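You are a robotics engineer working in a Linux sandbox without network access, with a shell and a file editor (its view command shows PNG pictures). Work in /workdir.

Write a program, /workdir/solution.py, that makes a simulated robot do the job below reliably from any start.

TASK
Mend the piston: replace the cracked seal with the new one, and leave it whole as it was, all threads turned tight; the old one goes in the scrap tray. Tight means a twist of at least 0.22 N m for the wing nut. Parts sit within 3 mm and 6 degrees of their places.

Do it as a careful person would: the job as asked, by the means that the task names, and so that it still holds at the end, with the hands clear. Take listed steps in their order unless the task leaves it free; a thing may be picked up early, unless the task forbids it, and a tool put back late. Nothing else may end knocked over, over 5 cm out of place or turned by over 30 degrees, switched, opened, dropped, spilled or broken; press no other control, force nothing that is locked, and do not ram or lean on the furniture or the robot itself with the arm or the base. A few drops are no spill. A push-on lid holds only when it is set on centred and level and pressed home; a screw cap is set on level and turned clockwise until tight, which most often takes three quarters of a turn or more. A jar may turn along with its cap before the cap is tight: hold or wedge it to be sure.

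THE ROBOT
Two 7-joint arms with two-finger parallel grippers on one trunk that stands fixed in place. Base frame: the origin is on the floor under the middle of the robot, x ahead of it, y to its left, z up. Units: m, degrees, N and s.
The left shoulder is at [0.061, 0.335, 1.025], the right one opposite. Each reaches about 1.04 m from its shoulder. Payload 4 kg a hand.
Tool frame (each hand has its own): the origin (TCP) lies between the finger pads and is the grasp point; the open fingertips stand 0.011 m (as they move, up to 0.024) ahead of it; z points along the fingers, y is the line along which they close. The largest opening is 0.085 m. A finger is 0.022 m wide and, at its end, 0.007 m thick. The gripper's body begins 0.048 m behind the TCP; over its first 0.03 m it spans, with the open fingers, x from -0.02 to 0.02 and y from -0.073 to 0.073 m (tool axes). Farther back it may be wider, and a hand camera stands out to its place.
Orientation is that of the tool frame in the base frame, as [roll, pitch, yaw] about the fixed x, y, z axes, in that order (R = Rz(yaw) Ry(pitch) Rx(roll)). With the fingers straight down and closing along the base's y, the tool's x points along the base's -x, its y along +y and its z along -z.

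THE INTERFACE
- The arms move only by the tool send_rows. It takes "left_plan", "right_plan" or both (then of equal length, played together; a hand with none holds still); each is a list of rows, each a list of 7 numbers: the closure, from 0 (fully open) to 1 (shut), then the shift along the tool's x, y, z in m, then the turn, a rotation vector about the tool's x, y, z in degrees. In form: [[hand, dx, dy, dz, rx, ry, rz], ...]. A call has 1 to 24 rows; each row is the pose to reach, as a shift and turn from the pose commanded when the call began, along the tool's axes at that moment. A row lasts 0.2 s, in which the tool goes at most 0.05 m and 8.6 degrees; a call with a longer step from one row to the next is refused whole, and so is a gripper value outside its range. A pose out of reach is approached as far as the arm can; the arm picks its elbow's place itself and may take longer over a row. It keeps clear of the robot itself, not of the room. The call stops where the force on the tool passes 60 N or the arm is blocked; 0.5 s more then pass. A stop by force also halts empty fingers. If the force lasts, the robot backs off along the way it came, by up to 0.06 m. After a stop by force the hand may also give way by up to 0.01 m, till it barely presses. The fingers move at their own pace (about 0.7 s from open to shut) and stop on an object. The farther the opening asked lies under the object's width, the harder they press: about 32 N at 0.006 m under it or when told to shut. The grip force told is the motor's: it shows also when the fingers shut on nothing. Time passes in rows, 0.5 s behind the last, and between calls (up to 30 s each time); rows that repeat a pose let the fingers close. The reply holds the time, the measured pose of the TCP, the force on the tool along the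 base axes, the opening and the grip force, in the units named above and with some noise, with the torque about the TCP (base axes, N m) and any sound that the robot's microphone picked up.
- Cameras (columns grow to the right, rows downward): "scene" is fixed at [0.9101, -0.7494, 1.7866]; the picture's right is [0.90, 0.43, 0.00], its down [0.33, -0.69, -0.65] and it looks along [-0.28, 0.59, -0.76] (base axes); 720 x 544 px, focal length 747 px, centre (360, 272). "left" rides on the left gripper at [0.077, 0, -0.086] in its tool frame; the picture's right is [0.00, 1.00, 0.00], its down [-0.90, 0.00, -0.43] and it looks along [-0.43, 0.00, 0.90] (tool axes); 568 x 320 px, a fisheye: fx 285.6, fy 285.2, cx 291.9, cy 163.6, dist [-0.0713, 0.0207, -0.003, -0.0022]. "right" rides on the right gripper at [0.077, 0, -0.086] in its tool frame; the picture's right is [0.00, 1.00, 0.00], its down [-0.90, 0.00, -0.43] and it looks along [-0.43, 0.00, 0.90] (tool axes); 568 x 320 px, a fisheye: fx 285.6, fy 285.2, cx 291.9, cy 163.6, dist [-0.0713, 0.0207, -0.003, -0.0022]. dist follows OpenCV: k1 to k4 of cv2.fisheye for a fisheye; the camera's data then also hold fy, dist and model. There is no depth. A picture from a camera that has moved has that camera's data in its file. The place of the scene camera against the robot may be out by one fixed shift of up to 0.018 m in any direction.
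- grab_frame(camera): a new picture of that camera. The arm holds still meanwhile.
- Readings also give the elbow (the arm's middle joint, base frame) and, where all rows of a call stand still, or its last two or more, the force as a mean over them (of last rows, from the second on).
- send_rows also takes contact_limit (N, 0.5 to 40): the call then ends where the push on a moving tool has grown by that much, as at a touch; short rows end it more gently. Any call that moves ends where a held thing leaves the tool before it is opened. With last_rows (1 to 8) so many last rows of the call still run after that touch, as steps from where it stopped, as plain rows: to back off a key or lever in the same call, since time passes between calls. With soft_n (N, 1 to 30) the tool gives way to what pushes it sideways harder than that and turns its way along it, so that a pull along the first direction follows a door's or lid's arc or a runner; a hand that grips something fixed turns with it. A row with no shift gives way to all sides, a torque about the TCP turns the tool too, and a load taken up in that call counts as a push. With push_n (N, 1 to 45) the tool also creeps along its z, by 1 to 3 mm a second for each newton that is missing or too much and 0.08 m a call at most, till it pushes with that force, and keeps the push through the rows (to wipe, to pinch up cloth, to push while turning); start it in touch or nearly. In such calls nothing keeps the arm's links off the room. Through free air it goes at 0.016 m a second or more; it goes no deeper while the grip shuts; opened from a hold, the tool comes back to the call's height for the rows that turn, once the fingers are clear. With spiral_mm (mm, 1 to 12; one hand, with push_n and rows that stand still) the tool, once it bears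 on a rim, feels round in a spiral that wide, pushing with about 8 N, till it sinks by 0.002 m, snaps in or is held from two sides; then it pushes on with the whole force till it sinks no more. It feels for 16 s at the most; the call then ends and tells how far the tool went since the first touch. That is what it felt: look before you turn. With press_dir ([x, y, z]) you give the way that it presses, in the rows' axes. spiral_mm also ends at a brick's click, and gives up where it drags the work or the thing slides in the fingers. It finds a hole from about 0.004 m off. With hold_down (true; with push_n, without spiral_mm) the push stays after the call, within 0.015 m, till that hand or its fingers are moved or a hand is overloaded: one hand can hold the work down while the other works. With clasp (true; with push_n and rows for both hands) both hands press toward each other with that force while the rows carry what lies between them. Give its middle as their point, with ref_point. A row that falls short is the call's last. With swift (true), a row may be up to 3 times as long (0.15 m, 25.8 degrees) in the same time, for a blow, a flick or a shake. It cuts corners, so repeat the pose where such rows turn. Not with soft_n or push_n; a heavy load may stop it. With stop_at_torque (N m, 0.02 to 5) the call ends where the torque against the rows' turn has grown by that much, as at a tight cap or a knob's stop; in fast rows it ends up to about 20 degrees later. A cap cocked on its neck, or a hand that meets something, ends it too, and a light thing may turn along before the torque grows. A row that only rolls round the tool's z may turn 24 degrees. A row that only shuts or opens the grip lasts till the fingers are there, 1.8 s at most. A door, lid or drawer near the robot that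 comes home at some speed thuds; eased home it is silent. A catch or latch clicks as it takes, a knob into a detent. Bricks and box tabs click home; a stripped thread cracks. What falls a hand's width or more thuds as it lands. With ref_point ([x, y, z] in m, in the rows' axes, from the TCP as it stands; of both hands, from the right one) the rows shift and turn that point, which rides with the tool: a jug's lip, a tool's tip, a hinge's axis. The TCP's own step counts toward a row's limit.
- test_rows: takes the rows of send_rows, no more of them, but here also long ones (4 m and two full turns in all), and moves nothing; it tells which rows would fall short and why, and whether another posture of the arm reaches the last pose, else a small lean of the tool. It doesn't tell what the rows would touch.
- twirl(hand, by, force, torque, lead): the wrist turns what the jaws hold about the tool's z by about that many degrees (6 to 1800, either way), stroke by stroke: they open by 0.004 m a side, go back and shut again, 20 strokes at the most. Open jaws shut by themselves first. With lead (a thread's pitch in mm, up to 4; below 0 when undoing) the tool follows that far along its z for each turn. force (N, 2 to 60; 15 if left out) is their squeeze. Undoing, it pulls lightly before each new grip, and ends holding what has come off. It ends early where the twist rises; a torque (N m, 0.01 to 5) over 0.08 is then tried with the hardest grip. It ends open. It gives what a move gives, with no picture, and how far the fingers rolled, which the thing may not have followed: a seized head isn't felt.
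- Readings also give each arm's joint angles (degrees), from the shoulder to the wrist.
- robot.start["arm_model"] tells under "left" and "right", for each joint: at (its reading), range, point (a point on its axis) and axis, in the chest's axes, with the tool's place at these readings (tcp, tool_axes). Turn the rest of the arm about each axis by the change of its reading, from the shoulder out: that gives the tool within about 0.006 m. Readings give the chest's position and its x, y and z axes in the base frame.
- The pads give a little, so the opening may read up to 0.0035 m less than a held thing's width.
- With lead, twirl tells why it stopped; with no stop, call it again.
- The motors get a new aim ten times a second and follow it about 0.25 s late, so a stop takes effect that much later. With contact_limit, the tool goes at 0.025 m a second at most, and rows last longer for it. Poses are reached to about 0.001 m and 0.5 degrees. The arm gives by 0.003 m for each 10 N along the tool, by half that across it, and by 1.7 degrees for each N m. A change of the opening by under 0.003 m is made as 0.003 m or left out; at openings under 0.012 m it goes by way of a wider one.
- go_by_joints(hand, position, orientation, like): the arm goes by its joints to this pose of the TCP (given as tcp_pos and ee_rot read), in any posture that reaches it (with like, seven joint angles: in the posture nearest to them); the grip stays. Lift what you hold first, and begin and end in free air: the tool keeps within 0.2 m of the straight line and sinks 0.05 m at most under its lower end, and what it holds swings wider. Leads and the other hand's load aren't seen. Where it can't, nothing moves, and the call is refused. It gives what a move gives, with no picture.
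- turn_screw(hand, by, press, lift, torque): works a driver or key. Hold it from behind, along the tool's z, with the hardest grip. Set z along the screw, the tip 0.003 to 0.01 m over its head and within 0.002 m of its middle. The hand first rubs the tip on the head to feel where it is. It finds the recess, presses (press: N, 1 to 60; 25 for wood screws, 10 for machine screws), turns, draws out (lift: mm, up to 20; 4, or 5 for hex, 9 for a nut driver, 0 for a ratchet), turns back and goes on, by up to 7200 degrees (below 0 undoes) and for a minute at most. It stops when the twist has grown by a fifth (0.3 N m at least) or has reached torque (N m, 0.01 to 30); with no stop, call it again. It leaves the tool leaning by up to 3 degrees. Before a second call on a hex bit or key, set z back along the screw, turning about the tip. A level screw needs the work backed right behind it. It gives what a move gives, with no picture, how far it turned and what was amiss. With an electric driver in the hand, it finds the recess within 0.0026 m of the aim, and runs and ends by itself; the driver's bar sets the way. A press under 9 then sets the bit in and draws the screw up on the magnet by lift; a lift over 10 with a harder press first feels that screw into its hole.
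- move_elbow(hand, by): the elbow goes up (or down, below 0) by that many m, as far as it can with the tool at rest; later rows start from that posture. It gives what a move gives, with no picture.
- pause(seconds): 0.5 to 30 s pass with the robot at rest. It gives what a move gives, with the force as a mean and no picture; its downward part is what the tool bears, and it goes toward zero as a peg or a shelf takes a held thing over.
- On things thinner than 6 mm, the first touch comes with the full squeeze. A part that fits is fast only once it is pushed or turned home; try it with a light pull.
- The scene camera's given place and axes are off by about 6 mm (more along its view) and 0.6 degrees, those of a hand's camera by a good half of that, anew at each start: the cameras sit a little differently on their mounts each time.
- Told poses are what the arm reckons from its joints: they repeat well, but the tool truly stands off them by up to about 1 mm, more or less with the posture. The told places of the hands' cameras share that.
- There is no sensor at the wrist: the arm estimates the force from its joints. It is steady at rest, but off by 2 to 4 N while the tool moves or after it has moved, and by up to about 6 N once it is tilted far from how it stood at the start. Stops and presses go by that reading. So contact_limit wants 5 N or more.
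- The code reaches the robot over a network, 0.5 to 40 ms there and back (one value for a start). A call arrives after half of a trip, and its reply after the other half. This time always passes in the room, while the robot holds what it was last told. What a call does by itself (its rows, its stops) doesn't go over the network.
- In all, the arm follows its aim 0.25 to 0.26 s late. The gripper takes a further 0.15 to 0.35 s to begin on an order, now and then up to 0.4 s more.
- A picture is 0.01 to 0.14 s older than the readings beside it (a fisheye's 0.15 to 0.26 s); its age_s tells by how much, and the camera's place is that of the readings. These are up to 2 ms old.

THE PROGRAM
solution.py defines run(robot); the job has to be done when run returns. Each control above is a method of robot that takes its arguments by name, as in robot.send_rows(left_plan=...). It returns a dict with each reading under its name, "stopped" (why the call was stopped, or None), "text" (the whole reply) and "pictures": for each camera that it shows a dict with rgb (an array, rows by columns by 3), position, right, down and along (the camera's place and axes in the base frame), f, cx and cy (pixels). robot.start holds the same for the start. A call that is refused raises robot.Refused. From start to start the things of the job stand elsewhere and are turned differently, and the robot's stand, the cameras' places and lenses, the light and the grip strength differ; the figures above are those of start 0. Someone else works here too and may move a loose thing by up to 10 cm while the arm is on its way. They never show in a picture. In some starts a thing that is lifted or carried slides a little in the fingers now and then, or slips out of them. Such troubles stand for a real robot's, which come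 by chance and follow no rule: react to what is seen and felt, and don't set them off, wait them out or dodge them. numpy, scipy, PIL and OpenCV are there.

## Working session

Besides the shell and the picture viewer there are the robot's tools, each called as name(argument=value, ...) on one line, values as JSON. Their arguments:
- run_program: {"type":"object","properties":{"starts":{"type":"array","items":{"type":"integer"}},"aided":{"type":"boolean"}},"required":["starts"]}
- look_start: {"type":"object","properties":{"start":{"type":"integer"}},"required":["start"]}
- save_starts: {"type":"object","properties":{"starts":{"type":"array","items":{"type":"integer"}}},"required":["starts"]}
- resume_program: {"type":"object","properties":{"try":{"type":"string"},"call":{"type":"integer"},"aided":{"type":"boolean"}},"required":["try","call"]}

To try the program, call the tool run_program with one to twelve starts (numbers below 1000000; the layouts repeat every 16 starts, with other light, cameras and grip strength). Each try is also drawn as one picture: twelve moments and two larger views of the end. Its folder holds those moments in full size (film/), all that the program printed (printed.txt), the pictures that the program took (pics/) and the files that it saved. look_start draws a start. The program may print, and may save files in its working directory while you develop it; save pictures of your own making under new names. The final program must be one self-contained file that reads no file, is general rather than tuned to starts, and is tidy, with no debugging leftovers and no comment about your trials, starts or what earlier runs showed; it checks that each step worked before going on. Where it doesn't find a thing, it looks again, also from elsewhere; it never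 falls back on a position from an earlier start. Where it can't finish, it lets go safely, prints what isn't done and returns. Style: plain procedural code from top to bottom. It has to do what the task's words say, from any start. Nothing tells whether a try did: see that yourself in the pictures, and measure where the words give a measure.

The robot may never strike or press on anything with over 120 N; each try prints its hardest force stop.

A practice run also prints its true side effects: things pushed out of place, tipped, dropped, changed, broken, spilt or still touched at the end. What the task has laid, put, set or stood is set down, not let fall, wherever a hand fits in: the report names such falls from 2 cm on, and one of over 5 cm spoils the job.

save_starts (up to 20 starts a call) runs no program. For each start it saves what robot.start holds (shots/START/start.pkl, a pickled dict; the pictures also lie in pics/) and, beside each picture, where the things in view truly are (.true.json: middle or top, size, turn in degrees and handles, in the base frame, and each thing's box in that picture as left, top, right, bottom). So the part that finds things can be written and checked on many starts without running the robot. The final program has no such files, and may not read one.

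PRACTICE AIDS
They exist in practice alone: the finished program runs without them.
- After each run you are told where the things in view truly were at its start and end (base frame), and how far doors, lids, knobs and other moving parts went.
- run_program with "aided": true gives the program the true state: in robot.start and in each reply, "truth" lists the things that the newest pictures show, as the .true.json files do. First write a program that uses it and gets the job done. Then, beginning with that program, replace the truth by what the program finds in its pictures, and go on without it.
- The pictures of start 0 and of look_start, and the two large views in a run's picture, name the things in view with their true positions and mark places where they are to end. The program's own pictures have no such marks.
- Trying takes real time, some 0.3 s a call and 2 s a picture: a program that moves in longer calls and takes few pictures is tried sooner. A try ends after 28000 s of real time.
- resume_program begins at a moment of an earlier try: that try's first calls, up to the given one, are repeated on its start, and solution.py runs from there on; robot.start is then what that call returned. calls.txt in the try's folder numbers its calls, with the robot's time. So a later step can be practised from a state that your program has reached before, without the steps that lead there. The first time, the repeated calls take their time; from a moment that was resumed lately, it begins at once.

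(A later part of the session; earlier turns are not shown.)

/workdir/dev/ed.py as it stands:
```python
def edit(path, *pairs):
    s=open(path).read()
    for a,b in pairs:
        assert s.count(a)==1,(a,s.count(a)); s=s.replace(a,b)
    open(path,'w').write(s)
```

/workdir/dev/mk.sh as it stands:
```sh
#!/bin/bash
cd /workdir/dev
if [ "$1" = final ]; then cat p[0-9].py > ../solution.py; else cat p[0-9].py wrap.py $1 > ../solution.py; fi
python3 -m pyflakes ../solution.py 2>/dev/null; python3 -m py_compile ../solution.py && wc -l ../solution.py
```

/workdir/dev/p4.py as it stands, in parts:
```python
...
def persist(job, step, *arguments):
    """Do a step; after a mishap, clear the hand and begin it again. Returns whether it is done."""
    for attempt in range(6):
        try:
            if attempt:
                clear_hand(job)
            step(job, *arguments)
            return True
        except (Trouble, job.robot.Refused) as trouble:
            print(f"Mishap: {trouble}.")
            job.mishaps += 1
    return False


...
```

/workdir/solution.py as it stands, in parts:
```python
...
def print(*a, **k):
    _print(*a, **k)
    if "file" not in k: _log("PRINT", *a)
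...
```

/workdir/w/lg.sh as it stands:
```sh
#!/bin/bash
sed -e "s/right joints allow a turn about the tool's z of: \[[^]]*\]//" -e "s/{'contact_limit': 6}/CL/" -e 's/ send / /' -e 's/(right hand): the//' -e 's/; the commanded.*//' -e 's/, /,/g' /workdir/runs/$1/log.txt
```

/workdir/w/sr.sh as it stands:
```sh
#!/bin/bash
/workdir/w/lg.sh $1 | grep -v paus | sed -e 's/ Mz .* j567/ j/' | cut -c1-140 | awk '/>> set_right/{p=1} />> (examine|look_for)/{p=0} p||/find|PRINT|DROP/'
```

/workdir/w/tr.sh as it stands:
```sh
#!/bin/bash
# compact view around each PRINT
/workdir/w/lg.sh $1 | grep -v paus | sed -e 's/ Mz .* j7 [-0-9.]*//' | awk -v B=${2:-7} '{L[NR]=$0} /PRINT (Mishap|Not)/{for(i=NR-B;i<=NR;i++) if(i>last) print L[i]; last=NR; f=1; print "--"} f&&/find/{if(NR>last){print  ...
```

```bash
cd /workdir/w; ./tr.sh 028_start65 5 | sed -e 's/ Mz .* j567/ j/' | cut -c1-150 | head -70
```

```text
115  222.1  [677.2,-74.7,909.4] [179.7,0.1,177.6] w 0.0472 F [0.3,-1.5,-0.3] j [45.8,90.3,139.1]
116  224.2  [656.6,-224.6,911.0] [179.8,-0.1,177.6] w 0.0472 F [1.4,0.6,-3.7] j [45.3,82.9,142.7]
118  225.2    find backing plate [656.5,-224.3,887.6] err [0.5,0.7,0.2] tilt 0 yaw 0 true (-42.0,0) score 0.51 0.0s
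118  225.2 >> set_down
119  226.6  [657.7,-224.7,821.1] [179.5,0.0,177.6] w 0.0264 F [1.7,-1.1,1.9] j [49.5,73.0,139.2] heard: thud stopped in row 5  held thing left the too
119  226.6 PRINT Mishap: the backing plate has slipped out of the fingers.
--
167  279.2    find backing plate [647.3,-232.0,719.4] err [0.3,-0.0,-1.0] tilt 0 yaw -4 true (-47.0,0) score 0.66 15.9s
170  296.7    find backing plate [647.1,-231.9,719.4] err [0.1,0.1,-1.0] tilt 0 yaw 0 true (-47.0,0) score 0.49 0.0s
170  296.7    find backing plate [647.1,-231.9,719.4] err [0.1,0.1,-1.0] tilt 0 yaw 0 true (-47.0,0) score 0.49 0.0s
171  297.5  [647.2,-232.4,797.5] [-179.8,0.0,-17.4] w 0.0624 F [1.5,-1.5,0.1] j [1.3,56.2,-27.5]
172  300.8 CL [647.2,-231.5,742.1] [-179.9,0.1,-17.2] w 0.0624 F [1.6,-0.3,-0.6] j [1.2,50.3,-27.4]
173  302.7  [647.3,-231.7,742.3] [-179.9,0.0,-16.9] w 0.048 F [0.8,0.0,-0.6] j [1.3,50.3,-27.1]
174  304.2  [647.0,-231.6,754.1] [-179.9,0.0,-16.9] w 0.0376 F [1.4,-0.2,-1.7] j [1.3,51.4,-27.1] stopped in row 4  held thing left the tool
174  304.2 PRINT Mishap: the backing plate has slipped out of the fingers.
--
222  366.1    find backing plate [647.2,-231.2,719.3] err [0.2,-0.2,-1.0] tilt 0 yaw -8 true (-47.0,0) score 0.68 16.1s
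225  384.5    find backing plate [647.3,-230.8,719.2] err [0.3,0.2,-1.2] tilt 0 yaw 0 true (-47.0,0) score 0.65 0.0s
225  384.5    find backing plate [647.3,-230.8,719.2] err [0.3,0.2,-1.2] tilt 0 yaw 0 true (-47.0,0) score 0.65 0.0s
226  385.6  [647.2,-230.7,797.5] [-179.8,0.1,-92.1] w 0.0624 F [0.4,-0.7,-1.0] j [-14.1,57.0,-92.1]
227  388.9 CL [646.9,-230.7,742.5] [-179.9,0.1,-92.1] w 0.0624 F [2.1,0.4,3.0] j [-15.3,51.0,-91.3]
228  390.8  [646.7,-230.9,742.4] [-179.8,0.1,-92.1] w 0.0464 F [1.5,0.7,1.9] j [-15.3,50.9,-91.2]
229  392.2  [647.5,-230.9,753.9] [-179.7,0.1,-92.1] w 0.036 F [1.4,-0.9,0.5] j [-15.1,52.2,-91.3] stopped in row 4  held thing left the tool
229  392.2 PRINT Mishap: the backing plate has slipped out of the fingers.
--
277  457.0    find backing plate [647.2,-231.2,719.5] err [0.2,0.8,-0.8] tilt 0 yaw 8 true (-47.0,0) score 0.7 22.4s
280  480.7    find backing plate [646.7,-230.5,718.4] err [-0.3,1.5,-2.0] tilt 0 yaw 0 true (-47.0,0) score 0.6 0.1s
337  562.5  [658.2,-223.7,798.6] [-179.9,0.1,57.9] w 0.0624 F [-0.2,0.1,1.7] j [10.4,59.2,41.3]
339  563.5    find backing plate [657.7,-224.7,720.2] err [-0.3,0.3,-0.1] tilt 0 yaw 0 true (-47.0,0) score 0.5 0.1s
340  564.3  [657.7,-223.9,798.3] [-179.8,0.1,57.9] w 0.0624 F [-0.8,-0.3,1.6] j [10.4,59.1,41.3]
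341  567.7 CL [657.7,-225.1,742.2] [179.8,0.1,57.9] w 0.0624 F [2.5,-1.2,2.0] j [11.3,52.5,40.6]
342  569.4  [657.9,-224.9,744.2] [179.9,0.0,57.9] w 0.0 F [0.7,0.8,5.5] j [11.2,52.8,40.8]
342  569.4 PRINT Mishap: the fingers did not get hold of the backing plate.
--
389  625.2    find backing plate [741.3,-277.7,720.4] err [0.3,0.3,0.0] tilt 0 yaw 5 true (-50.0,0) score 0.63 15.6s
392  643.2    find backing plate [740.9,-277.6,720.3] err [-0.1,0.4,-0.1] tilt 0 yaw 0 true (-50.0,0) score 0.49 0.0s
393  644.0  [740.9,-277.9,798.5] [179.9,-0.1,12.9] w 0.062 F [1.1,0.2,0.1] j [6.3,72.8,6.0]
394  647.3 CL [741.3,-277.6,742.4] [179.9,-0.1,12.9] w 0.062 F [1.3,-0.7,1.3] j [6.4,67.1,5.8]
395  649.2  [740.9,-277.8,742.5] [-179.7,-0.2,12.9] w 0.048 F [-0.2,-1.1,0.4] j [6.2,66.8,6.1]
396  650.5  [741.2,-277.5,755.0] [-179.7,-0.3,12.9] w 0.048 F [0.5,-1.5,-1.7] j [6.1,67.9,6.1]
397  652.6  [741.5,-277.5,900.3] [179.9,0.0,12.9] w 0.0148 F [0.9,-1.8,1.1] j [5.6,86.9,6.7] heard: thud stopped in row 8  held thing left the tool
397  652.6 PRINT Mishap: the backing plate has slipped out of the fingers.
--
445  710.1    find backing plate [741.1,-276.0,719.7] err [0.1,1.0,-0.7] tilt 0 yaw 2 true (-60.0,0) score 0.67 14.4s
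448  726.8    find backing plate [740.7,-275.3,718.0] err [-0.3,1.7,-2.4] tilt 0 yaw 0 true (-60.0,0) score 0.67 0.0s
```

```bash
cd /workdir/w; ./lg.sh 028_start65 | awk '$1>=278 && $1<=292' | grep -v paus | sed -e 's/ Mz .* j567/ j/' | cut -c1-150; for s in 61 62 63 64 65 66 67 68 69 70 71 72; do echo -n "$s: "; ./lg.sh 028_start$s | awk '/>> tighten/{p=1; printf "|"} p&&/Mz/&&/ w 0.01/{for(i=1;i<=NF;i++) if($i=="Mz") printf " %s",$(i+1)} /nut height/{if(p) print " h",$NF}' | tail -c 100; done; grep -h "table" ../runs/028_start65/log.txt | head -20
```

```text
278  479.7  [647.2,-231.0,797.1] [-180.0,-0.1,-47.3] w 0.062 F [1.4,0.0,0.3] j [-5.8,56.4,-52.9]
280  480.7    find backing plate [646.7,-230.5,718.4] err [-0.3,1.5,-2.0] tilt 0 yaw 0 true (-47.0,0) score 0.6 0.1s
281  481.6  [647.2,-231.0,797.1] [-180.0,-0.1,-46.8] w 0.062 F [0.9,0.5,0.0] j [-5.6,56.4,-52.5]
282  484.9 CL [646.5,-230.3,742.8] [179.9,0.0,-47.3] w 0.062 F [0.8,-0.5,0.4] j [-6.3,50.5,-52.6]
283  486.6  [646.4,-230.4,742.7] [179.9,-0.1,-47.3] w 0.048 F [1.3,0.1,0.7] j [-6.3,50.5,-52.6]
284  487.9  [646.3,-230.2,754.6] [179.9,-0.1,-47.3] w 0.048 F [1.6,-0.2,-1.3] j [-6.2,51.7,-52.7]
285  490.0  [646.0,-230.7,910.8] [179.9,0.0,-47.3] w 0.048 F [-0.9,0.8,0.7] j [-4.0,71.1,-54.3]
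286  490.8  [656.5,-224.4,908.7] [179.9,0.0,-47.3] w 0.048 F [0.5,-0.5,-0.1] j [-4.1,72.7,-54.8]
288  491.8    find backing plate [656.7,-224.9,885.7] err [-0.3,1.1,-0.6] tilt 0 yaw 0 true (-47.0,0) score 0.49 0.0s
288  491.8 >> set_down
289  493.8  [657.8,-224.3,773.6] [180.0,-0.1,-47.3] w 0.048 F [1.8,0.0,-0.2] j [-5.1,55.6,-53.9]
290  496.4 CL [657.8,-224.6,742.6] [180.0,-0.1,-47.3] w 0.048 F [0.5,-0.4,1.3] j [-5.4,52.3,-53.8] stopped in row 11  force on the tool changed by as 
290  496.4    table 719.5
291  497.6  [656.4,-224.5,742.4] [180.0,-0.1,-47.3] w 0.0604 F [0.1,-0.4,2.1] j [-5.4,52.0,-53.7]
292  498.7  [656.3,-224.5,798.0] [-180.0,-0.2,-47.3] w 0.0604 F [1.3,-0.4,0.5] j [-5.1,58.0,-54.0]
61: | 0.08 0.15 0.14 0.23 0.12 0.23 0.22 0.18 0.24 0.29 0.3 0.31 0.37 0.44 0.53 0.58 0.57 h -0.5
62: | -0.03 0.17 0.19 0.22 0.26 0.37 0.38 0.32 0.44 0.45 0.46 0.59 0.62 h 0.1
63: | -0.03 0.05 0.25 0.28 0.26 0.23 0.35 0.5 0.53 0.45 0.5 h -0.1
64: | 0.08 0.24 0.28 0.22 0.32 0.34 0.44 0.52 0.5 0.47 0.49 0.56 h 0.4
65: 03 0.18 0.18 0.13 0.13 0.01 0.18 0.13 -0.02| 0.16 0.32 0.37 0.5 0.48 0.51 0.47 0.65 0.56 0.77 h 0.4
66: | 0.26 0.29 0.39 0.26 0.43 0.52 0.48 0.66 0.7 0.62 h 0.6
67: 2 0.16 0.18 0.27 0.04 -0.11| 0.16 0.25 0.3 0.15 0.12 0.24 0.31 0.13| 0.22 0.59 0.65 0.61 0.75 h 0.3
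68: | 0.1 0.23 0.13 0.25 0.26 0.32 0.45 0.47 0.46 0.56 h 0.4
69: | -0.02 0.37 0.43 0.46 0.48 0.48 0.56 h 0.1
70: 0.02 0.12 0.1 0.22 0.15 0.06 0.12 0.27 0.42 0.35 0.22 0.29 0.47 0.5 0.66 0.64 0.53 0.46 0.47 h -0.0
71: | 0.11 0.01 0.1 0.06 0.1 0.1 0.14 0.17 0.18 0.16 0.22 0.25 0.34 0.44 0.48 0.51 0.49 0.49 h -0.5
72: | -0.08 0.09 0.38 0.39 0.45 0.55 0.64 0.51 0.56 0.67 h -0.1
 41   48.7    table 719.4
 82  182.0    table 719.5
101  205.1    table 720.2
290  496.4    table 719.5
309  521.9    table 720.1
562  966.9    table 718.9
```

View /workdir/runs/028_start70/film.png

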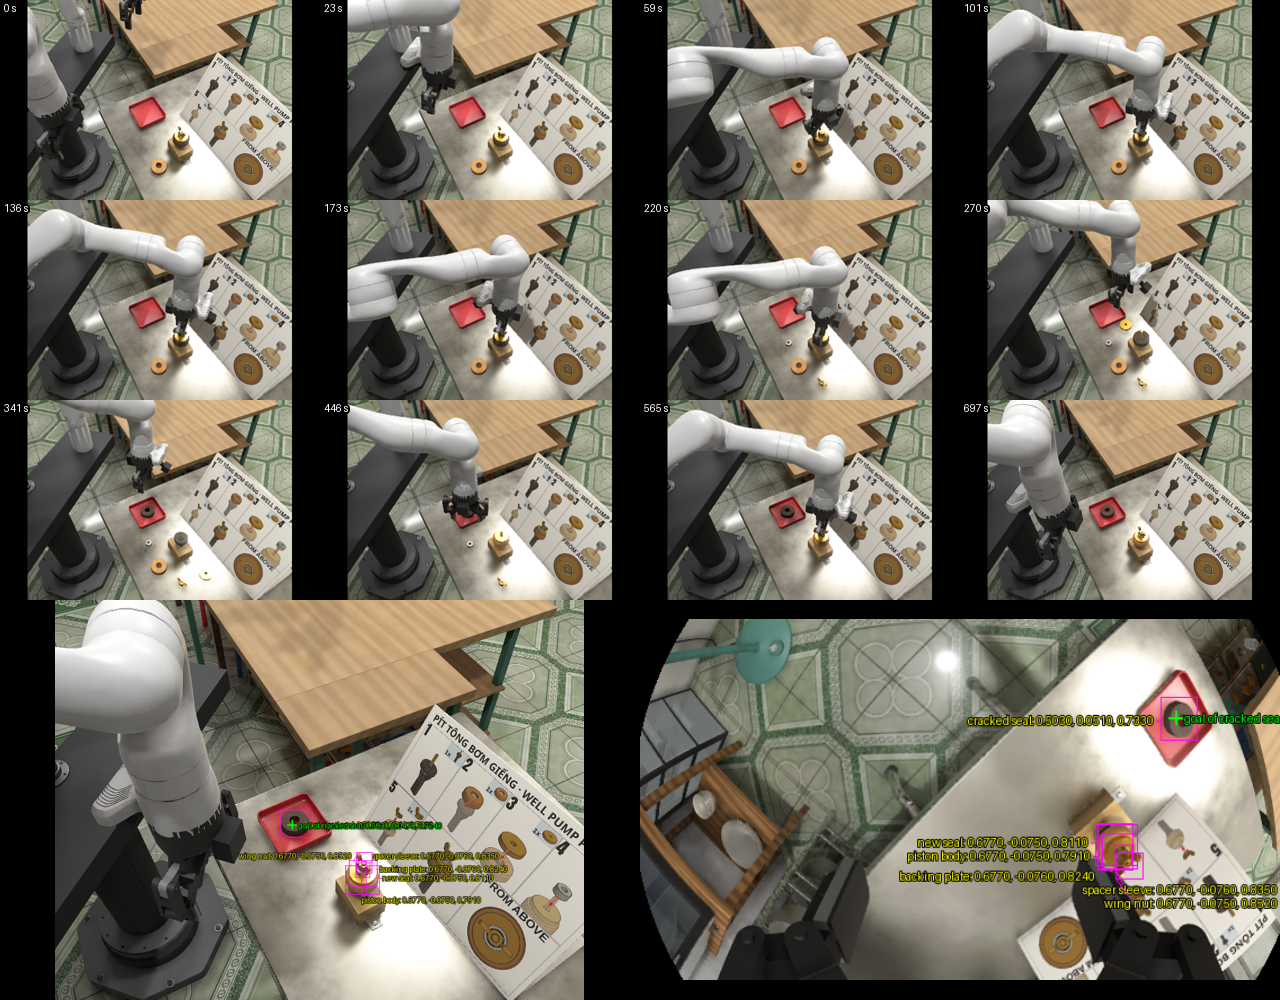

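```bash
cd /workdir/dev; python3 - <<'E'
from ed import edit
edit('p4.py',('    for attempt in range(6):','    for attempt in range(10):'))
E
./mk.sh final; cd ..; awk 'length>112{print FILENAME": "FNR": "length}' solution.py; python3 - <<'E'
import ast,re
s=open('/workdir/solution.py').read(); t=ast.parse(s)
names=[n.name for n in t.body if isinstance(n,(ast.FunctionDef,ast.ClassDef))]
for n in t.body:
    if isinstance(n,ast.Assign):
        for x in ast.walk(n.targets[0]):
            if isinstance(x,ast.Name): names.append(x.id)
print([n for n in names if len(re.findall(r'\b'+n+r'\b',s))<2])
E
grep -n "open(\|import " solution.py
```

```text
1229 ../solution.py
solution.py: 901: 116
solution.py: 928: 119
['run']
9:from collections import namedtuple
10:from types import SimpleNamespace
12:import cv2
13:import numpy as np
14:from scipy.optimize import least_squares
15:from scipy.spatial import cKDTree
16:from scipy.spatial.transform import Rotation
```

run_program(starts=[1001,1002,1003,1004,1005,1006,1007,1008,1009,1010,1011,1012])

```text
start 1001: the program ran to its end; ended at 1284 s after 697 calls; force stops 0; side effects: none; picture: runs/029_start1001/film.png
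truly, at the start (base frame, m): new seal middle [0.768, -0.324, 0.729], turned 156.0 degrees; backing plate middle [0.712, -0.11, 0.825], turned -43.0 degrees; spacer sleeve middle [0.712, -0.11, 0.835], turned -43.0 degrees; wing nut middle [0.712, -0.11, 0.852], turned -43.0 degrees; cracked seal middle [0.712, -0.11, 0.811], turned -43.0 degrees; scrap top [0.538, 0.011, 0.724], turned -43.0 degrees; scrap tray middle [0.538, 0.011, 0.731], turned -43.0 degrees; piston body middle [0.712, -0.11, 0.791], turned -43.0 degrees
truly, at the end (base frame, m): new seal middle [0.713, -0.11, 0.811], turned 149.0 degrees; backing plate middle [0.712, -0.11, 0.824], turned -54.0 degrees; spacer sleeve middle [0.712, -0.11, 0.835], turned -54.0 degrees; wing nut middle [0.712, -0.111, 0.852], turned -41.0 degrees; cracked seal middle [0.539, 0.016, 0.733], turned -42.0 degrees; scrap top [0.538, 0.011, 0.724], turned -43.0 degrees; piston body middle [0.712, -0.111, 0.791], turned -45.0 degrees; scrap tray middle [0.538, 0.011, 0.731], turned -43.0 degrees
Mishap: the wing nut has slipped out of the fingers.
Mishap: the wing nut has slipped out of the fingers.
Mishap: the wing nut has slipped out of the fingers.
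Mishap: the hand can't bring the wing nut to the piston.
Mishap: the wing nut has slipped out of the fingers.
The piston has its new seal, and the cracked one lies in the scrap tray.

start 1002: the program ran to its end; ended at 625 s after 338 calls; force stops 0; side effects: none; picture: runs/029_start1002/film.png
truly, at the start (base frame, m): new seal middle [0.741, -0.189, 0.729], turned -144.0 degrees; backing plate middle [0.677, -0.075, 0.825], turned -43.0 degrees; spacer sleeve middle [0.677, -0.075, 0.835], turned -43.0 degrees; wing nut middle [0.677, -0.075, 0.852], turned -43.0 degrees; cracked seal middle [0.677, -0.075, 0.811], turned -43.0 degrees; scrap top [0.503, 0.047, 0.724], turned -43.0 degrees; piston body middle [0.677, -0.075, 0.791], turned -43.0 degrees; scrap tray middle [0.503, 0.047, 0.731], turned -43.0 degrees
truly, at the end (base frame, m): new seal middle [0.677, -0.075, 0.811], turned -151.0 degrees; backing plate middle [0.676, -0.076, 0.824], turned -53.0 degrees; spacer sleeve middle [0.676, -0.076, 0.835], turned -50.0 degrees; wing nut middle [0.677, -0.075, 0.852], turned -44.0 degrees; cracked seal middle [0.504, 0.048, 0.733], turned -42.0 degrees; scrap top [0.503, 0.047, 0.724], turned -43.0 degrees; piston body middle [0.677, -0.075, 0.791], turned -45.0 degrees
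Mishap: the fingers did not get hold of the backing plate.
The piston has its new seal, and the cracked one lies in the scrap tray.

start 1003: the program ran to its end; ended at 621 s after 333 calls; force stops 0; side effects: none; picture: runs/029_start1003/film.png
truly, at the start (base frame, m): new seal middle [0.605, -0.129, 0.729], turned -81.0 degrees; backing plate middle [0.677, -0.075, 0.825], turned -43.0 degrees; spacer sleeve middle [0.677, -0.075, 0.835], turned -43.0 degrees; wing nut middle [0.677, -0.075, 0.852], turned -43.0 degrees; cracked seal middle [0.677, -0.075, 0.811], turned -43.0 degrees; scrap top [0.503, 0.047, 0.724], turned -43.0 degrees; scrap tray middle [0.503, 0.047, 0.731], turned -43.0 degrees; piston body middle [0.677, -0.075, 0.791], turned -43.0 degrees
truly, at the end (base frame, m): new seal middle [0.677, -0.075, 0.811], turned -86.0 degrees; backing plate middle [0.676, -0.075, 0.824], turned -53.0 degrees; spacer sleeve middle [0.677, -0.076, 0.835], turned -52.0 degrees; wing nut middle [0.677, -0.075, 0.852], turned 133.0 degrees; cracked seal middle [0.501, 0.048, 0.733], turned -52.0 degrees; scrap top [0.503, 0.047, 0.724], turned -43.0 degrees; piston body middle [0.677, -0.075, 0.791], turned -45.0 degrees
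Mishap: the spacer sleeve has slipped out of the fingers.
The piston has its new seal, and the cracked one lies in the scrap tray.

start 1004: the program ran to its end; ended at 608 s after 336 calls; force stops 0; side effects: none; picture: runs/029_start1004/film.png
truly, at the start (base frame, m): new seal middle [0.694, -0.273, 0.729], turned 88.0 degrees; backing plate middle [0.677, -0.075, 0.825], turned -43.0 degrees; spacer sleeve middle [0.677, -0.075, 0.835], turned -43.0 degrees; wing nut middle [0.677, -0.075, 0.852], turned -43.0 degrees; cracked seal middle [0.677, -0.075, 0.811], turned -43.0 degrees; scrap top [0.503, 0.047, 0.724], turned -43.0 degrees; scrap tray middle [0.503, 0.047, 0.731], turned -43.0 degrees; piston body middle [0.677, -0.075, 0.791], turned -43.0 degrees; piston leaflet middle [0.862, 0.027, 0.853], turned -60.0 degrees
truly, at the end (base frame, m): new seal middle [0.676, -0.075, 0.811], turned 83.0 degrees; backing plate middle [0.677, -0.075, 0.824], turned -20.0 degrees; spacer sleeve middle [0.677, -0.075, 0.835], turned -70.0 degrees; wing nut middle [0.677, -0.075, 0.852], turned 138.0 degrees; cracked seal middle [0.503, 0.052, 0.733], turned -82.0 degrees; scrap top [0.503, 0.047, 0.724], turned -43.0 degrees; piston body middle [0.677, -0.075, 0.791], turned -45.0 degrees
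Mishap: the spacer sleeve has slipped out of the fingers.
The piston has its new seal, and the cracked one lies in the scrap tray.

start 1005: the program ran to its end; ended at 701 s after 396 calls; force stops 0; side effects: none; picture: runs/029_start1005/film.png
truly, at the start (base frame, m): new seal middle [0.775, -0.186, 0.729], turned 59.0 degrees; backing plate middle [0.677, -0.075, 0.825], turned -43.0 degrees; spacer sleeve middle [0.677, -0.075, 0.835], turned -43.0 degrees; wing nut middle [0.677, -0.075, 0.852], turned -43.0 degrees; cracked seal middle [0.677, -0.075, 0.811], turned -43.0 degrees; scrap top [0.503, 0.047, 0.724], turned -43.0 degrees; piston body middle [0.677, -0.075, 0.791], turned -43.0 degrees; scrap tray middle [0.503, 0.047, 0.731], turned -43.0 degrees
truly, at the end (base frame, m): new seal middle [0.676, -0.075, 0.811], turned 55.0 degrees; backing plate middle [0.677, -0.076, 0.824], turned -49.0 degrees; spacer sleeve middle [0.676, -0.075, 0.835], turned -64.0 degrees; wing nut middle [0.677, -0.075, 0.852], turned -44.0 degrees; cracked seal middle [0.501, 0.049, 0.733], turned -101.0 degrees; scrap top [0.503, 0.047, 0.724], turned -43.0 degrees; piston body middle [0.677, -0.075, 0.791], turned -45.0 degrees
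Mishap: there is no level ground for the wing nut here.
Mishap: the wing nut has slipped out of the fingers.
Mishap: the wing nut has slipped out of the fingers.
The piston has its new seal, and the cracked one lies in the scrap tray.

start 1006: the program ran to its end; ended at 624 s after 340 calls; force stops 0; side effects: none; picture: runs/029_start1006/film.png
truly, at the start (base frame, m): new seal middle [0.617, -0.004, 0.729], turned 28.0 degrees; backing plate middle [0.677, -0.075, 0.825], turned -43.0 degrees; spacer sleeve middle [0.677, -0.075, 0.835], turned -43.0 degrees; wing nut middle [0.677, -0.075, 0.852], turned -43.0 degrees; cracked seal middle [0.677, -0.075, 0.811], turned -43.0 degrees; scrap top [0.503, 0.046, 0.724], turned -43.0 degrees; scrap tray middle [0.503, 0.046, 0.731], turned -43.0 degrees; piston body middle [0.677, -0.075, 0.791], turned -43.0 degrees; piston leaflet middle [0.832, 0.014, 0.853], turned -49.0 degrees
truly, at the end (base frame, m): new seal middle [0.678, -0.075, 0.811], turned 23.0 degrees; backing plate middle [0.677, -0.075, 0.824], turned -54.0 degrees; spacer sleeve middle [0.677, -0.075, 0.835], turned -52.0 degrees; wing nut middle [0.677, -0.075, 0.852], turned -44.0 degrees; cracked seal middle [0.505, 0.048, 0.733], turned -43.0 degrees; scrap top [0.503, 0.046, 0.724], turned -43.0 degrees; piston body middle [0.677, -0.075, 0.791], turned -45.0 degrees
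Mishap: the fingers did not get hold of the spacer sleeve.
The piston has its new seal, and the cracked one lies in the scrap tray.

start 1007: the program ran to its end; ended at 537 s after 282 calls; force stops 0; side effects: none; picture: runs/029_start1007/film.png
truly, at the start (base frame, m): new seal middle [0.762, -0.251, 0.729], turned -55.0 degrees; backing plate middle [0.677, -0.075, 0.825], turned -43.0 degrees; spacer sleeve middle [0.677, -0.075, 0.835], turned -43.0 degrees; wing nut middle [0.677, -0.075, 0.852], turned -43.0 degrees; cracked seal middle [0.677, -0.075, 0.811], turned -43.0 degrees; scrap top [0.503, 0.047, 0.724], turned -43.0 degrees; scrap tray middle [0.503, 0.047, 0.731], turned -43.0 degrees; piston body middle [0.677, -0.075, 0.791], turned -43.0 degrees
truly, at the end (base frame, m): new seal middle [0.677, -0.075, 0.811], turned -59.0 degrees; backing plate middle [0.676, -0.076, 0.824], turned -50.0 degrees; spacer sleeve middle [0.676, -0.076, 0.835], turned -50.0 degrees; wing nut middle [0.677, -0.075, 0.852], turned 139.0 degrees; cracked seal middle [0.504, 0.05, 0.733], turned -43.0 degrees; scrap top [0.503, 0.047, 0.724], turned -43.0 degrees; piston body middle [0.677, -0.075, 0.791], turned -45.0 degrees
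The piston has its new seal, and the cracked one lies in the scrap tray.

start 1008: the program ran to its end; ended at 524 s after 278 calls; force stops 0; side effects: none; picture: runs/029_start1008/film.png
truly, at the start (base frame, m): new seal middle [0.826, -0.158, 0.729], turned 62.0 degrees; backing plate middle [0.677, -0.075, 0.825], turned -43.0 degrees; spacer sleeve middle [0.677, -0.075, 0.835], turned -43.0 degrees; wing nut middle [0.677, -0.075, 0.852], turned -43.0 degrees; cracked seal middle [0.677, -0.075, 0.811], turned -43.0 degrees; scrap top [0.503, 0.046, 0.724], turned -43.0 degrees; scrap tray middle [0.503, 0.046, 0.731], turned -43.0 degrees; piston body middle [0.677, -0.075, 0.791], turned -43.0 degrees
truly, at the end (base frame, m): new seal middle [0.677, -0.076, 0.811], turned 58.0 degrees; backing plate middle [0.677, -0.076, 0.824], turned -64.0 degrees; spacer sleeve middle [0.676, -0.075, 0.835], turned -49.0 degrees; wing nut middle [0.677, -0.075, 0.852], turned -95.0 degrees; cracked seal middle [0.502, 0.051, 0.733], turned -117.0 degrees; scrap top [0.503, 0.046, 0.724], turned -43.0 degrees; piston body middle [0.677, -0.075, 0.791], turned -45.0 degrees
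The piston has its new seal, and the cracked one lies in the scrap tray.

start 1009: the program ran to its end; ended at 522 s after 274 calls; force stops 0; side effects: none; picture: runs/029_start1009/film.png
truly, at the start (base frame, m): new seal middle [0.89, -0.235, 0.729], turned -134.0 degrees; backing plate middle [0.677, -0.075, 0.825], turned -43.0 degrees; spacer sleeve middle [0.677, -0.075, 0.835], turned -43.0 degrees; wing nut middle [0.677, -0.075, 0.852], turned -43.0 degrees; cracked seal middle [0.677, -0.075, 0.811], turned -43.0 degrees; scrap top [0.503, 0.047, 0.724], turned -43.0 degrees; scrap tray middle [0.503, 0.047, 0.731], turned -43.0 degrees; piston body middle [0.677, -0.075, 0.791], turned -43.0 degrees; piston leaflet middle [0.769, 0.054, 0.853], turned -47.0 degrees
truly, at the end (base frame, m): new seal middle [0.677, -0.074, 0.811], turned -135.0 degrees; backing plate middle [0.677, -0.074, 0.824], turned -48.0 degrees; spacer sleeve middle [0.677, -0.074, 0.835], turned -48.0 degrees; wing nut middle [0.677, -0.075, 0.852], turned -42.0 degrees; cracked seal middle [0.502, 0.049, 0.733], turned -138.0 degrees; scrap top [0.503, 0.047, 0.724], turned -43.0 degrees; piston body middle [0.677, -0.075, 0.791], turned -45.0 degrees
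The piston has its new seal, and the cracked one lies in the scrap tray.

start 1010: the program ran to its end; ended at 642 s after 346 calls; force stops 0; side effects: none; picture: runs/029_start1010/film.png
truly, at the start (base frame, m): new seal middle [0.599, -0.112, 0.729], turned -37.0 degrees; backing plate middle [0.712, -0.111, 0.825], turned -43.0 degrees; spacer sleeve middle [0.712, -0.111, 0.835], turned -43.0 degrees; wing nut middle [0.712, -0.111, 0.852], turned -43.0 degrees; cracked seal middle [0.712, -0.111, 0.811], turned -43.0 degrees; scrap top [0.538, 0.011, 0.724], turned -43.0 degrees; scrap tray middle [0.538, 0.011, 0.731], turned -43.0 degrees
truly, at the end (base frame, m): new seal middle [0.713, -0.111, 0.811], turned -46.0 degrees; backing plate middle [0.712, -0.111, 0.824], turned -65.0 degrees; spacer sleeve middle [0.712, -0.111, 0.835], turned -34.0 degrees; wing nut middle [0.712, -0.111, 0.852], turned 139.0 degrees; cracked seal middle [0.534, 0.01, 0.733], turned -15.0 degrees; scrap top [0.538, 0.011, 0.724], turned -43.0 degrees; piston body middle [0.712, -0.111, 0.791], turned -45.0 degrees; scrap tray middle [0.538, 0.011, 0.731], turned -43.0 degrees
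Mishap: the spacer sleeve has slipped out of the fingers.
The piston has its new seal, and the cracked one lies in the scrap tray.

start 1011: the program ran to its end; ended at 582 s after 306 calls; force stops 0; side effects: none; picture: runs/029_start1011/film.png
truly, at the start (base frame, m): new seal middle [0.575, -0.126, 0.729], turned -156.0 degrees; backing plate middle [0.677, -0.075, 0.825], turned -43.0 degrees; spacer sleeve middle [0.677, -0.075, 0.835], turned -43.0 degrees; wing nut middle [0.677, -0.075, 0.852], turned -43.0 degrees; cracked seal middle [0.677, -0.075, 0.811], turned -43.0 degrees; scrap top [0.503, 0.047, 0.724], turned -43.0 degrees; scrap tray middle [0.503, 0.047, 0.731], turned -43.0 degrees; piston leaflet middle [0.76, 0.103, 0.853], turned -45.0 degrees; piston body middle [0.677, -0.075, 0.791], turned -43.0 degrees
truly, at the end (base frame, m): new seal middle [0.676, -0.074, 0.811], turned -159.0 degrees; backing plate middle [0.677, -0.074, 0.824], turned -51.0 degrees; spacer sleeve middle [0.677, -0.075, 0.835], turned 41.0 degrees; wing nut middle [0.677, -0.075, 0.852], turned -44.0 degrees; cracked seal middle [0.502, 0.047, 0.733], turned 2.0 degrees; scrap top [0.503, 0.047, 0.724], turned -43.0 degrees; piston body middle [0.677, -0.075, 0.791], turned -45.0 degrees
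The piston has its new seal, and the cracked one lies in the scrap tray.

start 1012: the program ran to its end; ended at 530 s after 286 calls; force stops 0; side effects: none; picture: runs/029_start1012/film.png
truly, at the start (base frame, m): new seal middle [0.706, -0.218, 0.729], turned 72.0 degrees; backing plate middle [0.677, -0.075, 0.825], turned -43.0 degrees; spacer sleeve middle [0.677, -0.075, 0.835], turned -43.0 degrees; wing nut middle [0.677, -0.075, 0.852], turned -43.0 degrees; cracked seal middle [0.677, -0.075, 0.811], turned -43.0 degrees; scrap top [0.503, 0.047, 0.724], turned -43.0 degrees; scrap tray middle [0.503, 0.047, 0.731], turned -43.0 degrees; piston body middle [0.677, -0.075, 0.791], turned -43.0 degrees
truly, at the end (base frame, m): new seal middle [0.678, -0.075, 0.811], turned 67.0 degrees; backing plate middle [0.677, -0.074, 0.824], turned -68.0 degrees; spacer sleeve middle [0.677, -0.074, 0.835], turned -53.0 degrees; wing nut middle [0.677, -0.075, 0.852], turned 135.0 degrees; cracked seal middle [0.502, 0.046, 0.733], turned -28.0 degrees; scrap top [0.503, 0.047, 0.724], turned -43.0 degrees; piston body middle [0.677, -0.075, 0.791], turned -45.0 degrees
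The piston has its new seal, and the cracked one lies in the scrap tray.
```

```bash
cd /workdir; cp solution.py dev/final_029.py; ls runs/029_start1008 | head; tail -45 runs/029_start1008/calls.txt | tr '\n' ';'; cd dev; ./mk.sh
```

```text
calls.txt
film
film.png
pics
printed.txt
solution.py
234 413.3 s send_rows;235 418.6 s send_rows;236 421.7 s send_rows;237 427.4 s send_rows;238 432.0 s send_rows;239 437.5 s send_rows;240 440.6 s send_rows;241 445.8 s send_rows;242 448.9 s send_rows;243 454.2 s send_rows;244 457.3 s send_rows;245 462.7 s send_rows;246 465.9 s send_rows;247 471.2 s send_rows;248 474.4 s send_rows;249 480.4 s send_rows;250 483.2 s send_rows;251 484.5 s send_rows;252 485.8 s send_rows;253 487.1 s send_rows;254 488.4 s send_rows;255 489.7 s send_rows;256 491.0 s send_rows;257 492.3 s send_rows;258 493.6 s send_rows;259 495.0 s send_rows;260 496.3 s send_rows;261 497.4 s send_rows;262 498.5 s send_rows;263 502.0 s send_rows;264 503.0 s pause;265 503.0 s grab_frame;266 506.0 s send_rows;267 507.0 s pause;268 507.0 s grab_frame;269 509.9 s send_rows;270 510.9 s pause;271 510.9 s grab_frame;272 513.3 s send_rows;273 518.0 s send_rows;274 519.1 s send_rows;275 519.8 s send_rows;276 520.8 s pause;277 520.8 s grab_frame;278 524.2 s go_by_joints;1312 ../solution.py
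```

run_program(starts=[1008,1001,1005,1011], aided=true)

```text
start 1008: the program ran to its end; ended at 533 s after 281 calls; force stops 0; side effects: none; picture: runs/030_start1008/film.png
truly, at the start (base frame, m): new seal middle [0.826, -0.158, 0.729], turned 62.0 degrees; backing plate middle [0.677, -0.075, 0.825], turned -43.0 degrees; spacer sleeve middle [0.677, -0.075, 0.835], turned -43.0 degrees; wing nut middle [0.677, -0.075, 0.852], turned -43.0 degrees; cracked seal middle [0.677, -0.075, 0.811], turned -43.0 degrees; scrap top [0.503, 0.046, 0.724], turned -43.0 degrees; scrap tray middle [0.503, 0.046, 0.731], turned -43.0 degrees; piston body middle [0.677, -0.075, 0.791], turned -43.0 degrees
truly, at the end (base frame, m): new seal middle [0.677, -0.075, 0.811], turned 56.0 degrees; backing plate middle [0.677, -0.076, 0.824], turned -52.0 degrees; spacer sleeve middle [0.677, -0.076, 0.835], turned -53.0 degrees; wing nut middle [0.677, -0.075, 0.852], turned -44.0 degrees; cracked seal middle [0.506, 0.047, 0.733], turned -28.0 degrees; scrap top [0.503, 0.046, 0.724], turned -43.0 degrees; piston body middle [0.677, -0.075, 0.791], turned -45.0 degrees
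The piston has its new seal, and the cracked one lies in the scrap tray.
calls 281 clock 533.2 real 1177

start 1001: the program ran to its end; ended at 629 s after 337 calls; force stops 0; side effects: none; picture: runs/030_start1001/film.png
truly, at the start (base frame, m): new seal middle [0.768, -0.324, 0.729], turned 156.0 degrees; backing plate middle [0.712, -0.11, 0.825], turned -43.0 degrees; spacer sleeve middle [0.712, -0.11, 0.835], turned -43.0 degrees; wing nut middle [0.712, -0.11, 0.852], turned -43.0 degrees; cracked seal middle [0.712, -0.11, 0.811], turned -43.0 degrees; scrap top [0.538, 0.011, 0.724], turned -43.0 degrees; scrap tray middle [0.538, 0.011, 0.731], turned -43.0 degrees; piston body middle [0.712, -0.11, 0.791], turned -43.0 degrees
truly, at the end (base frame, m): new seal middle [0.712, -0.111, 0.811], turned 152.0 degrees; backing plate middle [0.712, -0.111, 0.824], turned -50.0 degrees; spacer sleeve middle [0.712, -0.111, 0.835], turned -56.0 degrees; wing nut middle [0.712, -0.11, 0.852], turned 137.0 degrees; cracked seal middle [0.539, 0.014, 0.733], turned -43.0 degrees; scrap top [0.538, 0.011, 0.724], turned -43.0 degrees; piston body middle [0.712, -0.11, 0.791], turned -45.0 degrees; scrap tray middle [0.538, 0.011, 0.731], turned -43.0 degrees
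Mishap: the backing plate has slipped out of the fingers.
The piston has its new seal, and the cracked one lies in the scrap tray.
calls 337 clock 629.1 real 1368

start 1005: the program ran to its end; ended at 704 s after 394 calls; force stops 0; side effects: none; picture: runs/030_start1005/film.png
truly, at the start (base frame, m): new seal middle [0.775, -0.186, 0.729], turned 59.0 degrees; backing plate middle [0.677, -0.075, 0.825], turned -43.0 degrees; spacer sleeve middle [0.677, -0.075, 0.835], turned -43.0 degrees; wing nut middle [0.677, -0.075, 0.852], turned -43.0 degrees; cracked seal middle [0.677, -0.075, 0.811], turned -43.0 degrees; scrap top [0.503, 0.047, 0.724], turned -43.0 degrees; piston body middle [0.677, -0.075, 0.791], turned -43.0 degrees; scrap tray middle [0.503, 0.047, 0.731], turned -43.0 degrees
truly, at the end (base frame, m): new seal middle [0.677, -0.075, 0.811], turned 54.0 degrees; backing plate middle [0.677, -0.076, 0.824], turned -55.0 degrees; spacer sleeve middle [0.676, -0.075, 0.835], turned -53.0 degrees; wing nut middle [0.677, -0.075, 0.852], turned -42.0 degrees; cracked seal middle [0.501, 0.049, 0.733], turned -59.0 degrees; scrap top [0.503, 0.047, 0.724], turned -43.0 degrees; piston body middle [0.677, -0.075, 0.791], turned -45.0 degrees
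Mishap: the backing plate has slipped out of the fingers.
Mishap: the backing plate has slipped out of the fingers.
The piston has its new seal, and the cracked one lies in the scrap tray.
calls 394 clock 703.8 real 1490

start 1011: the program ran to its end; ended at 617 s after 337 calls; force stops 0; side effects: none; picture: runs/030_start1011/film.png
truly, at the start (base frame, m): new seal middle [0.575, -0.126, 0.729], turned -156.0 degrees; backing plate middle [0.677, -0.075, 0.825], turned -43.0 degrees; spacer sleeve middle [0.677, -0.075, 0.835], turned -43.0 degrees; wing nut middle [0.677, -0.075, 0.852], turned -43.0 degrees; cracked seal middle [0.677, -0.075, 0.811], turned -43.0 degrees; scrap top [0.503, 0.047, 0.724], turned -43.0 degrees; scrap tray middle [0.503, 0.047, 0.731], turned -43.0 degrees; piston leaflet middle [0.76, 0.103, 0.853], turned -45.0 degrees; piston body middle [0.677, -0.075, 0.791], turned -43.0 degrees
truly, at the end (base frame, m): new seal middle [0.676, -0.075, 0.811], turned -161.0 degrees; backing plate middle [0.677, -0.076, 0.824], turned -93.0 degrees; spacer sleeve middle [0.677, -0.076, 0.835], turned -51.0 degrees; wing nut middle [0.677, -0.075, 0.852], turned -44.0 degrees; cracked seal middle [0.503, 0.046, 0.733], turned 2.0 degrees; scrap top [0.503, 0.047, 0.724], turned -43.0 degrees; piston body middle [0.677, -0.075, 0.791], turned -45.0 degrees
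Mishap: the backing plate has slipped out of the fingers.
The piston has its new seal, and the cracked one lies in the scrap tray.
calls 337 clock 616.7 real 1320
```

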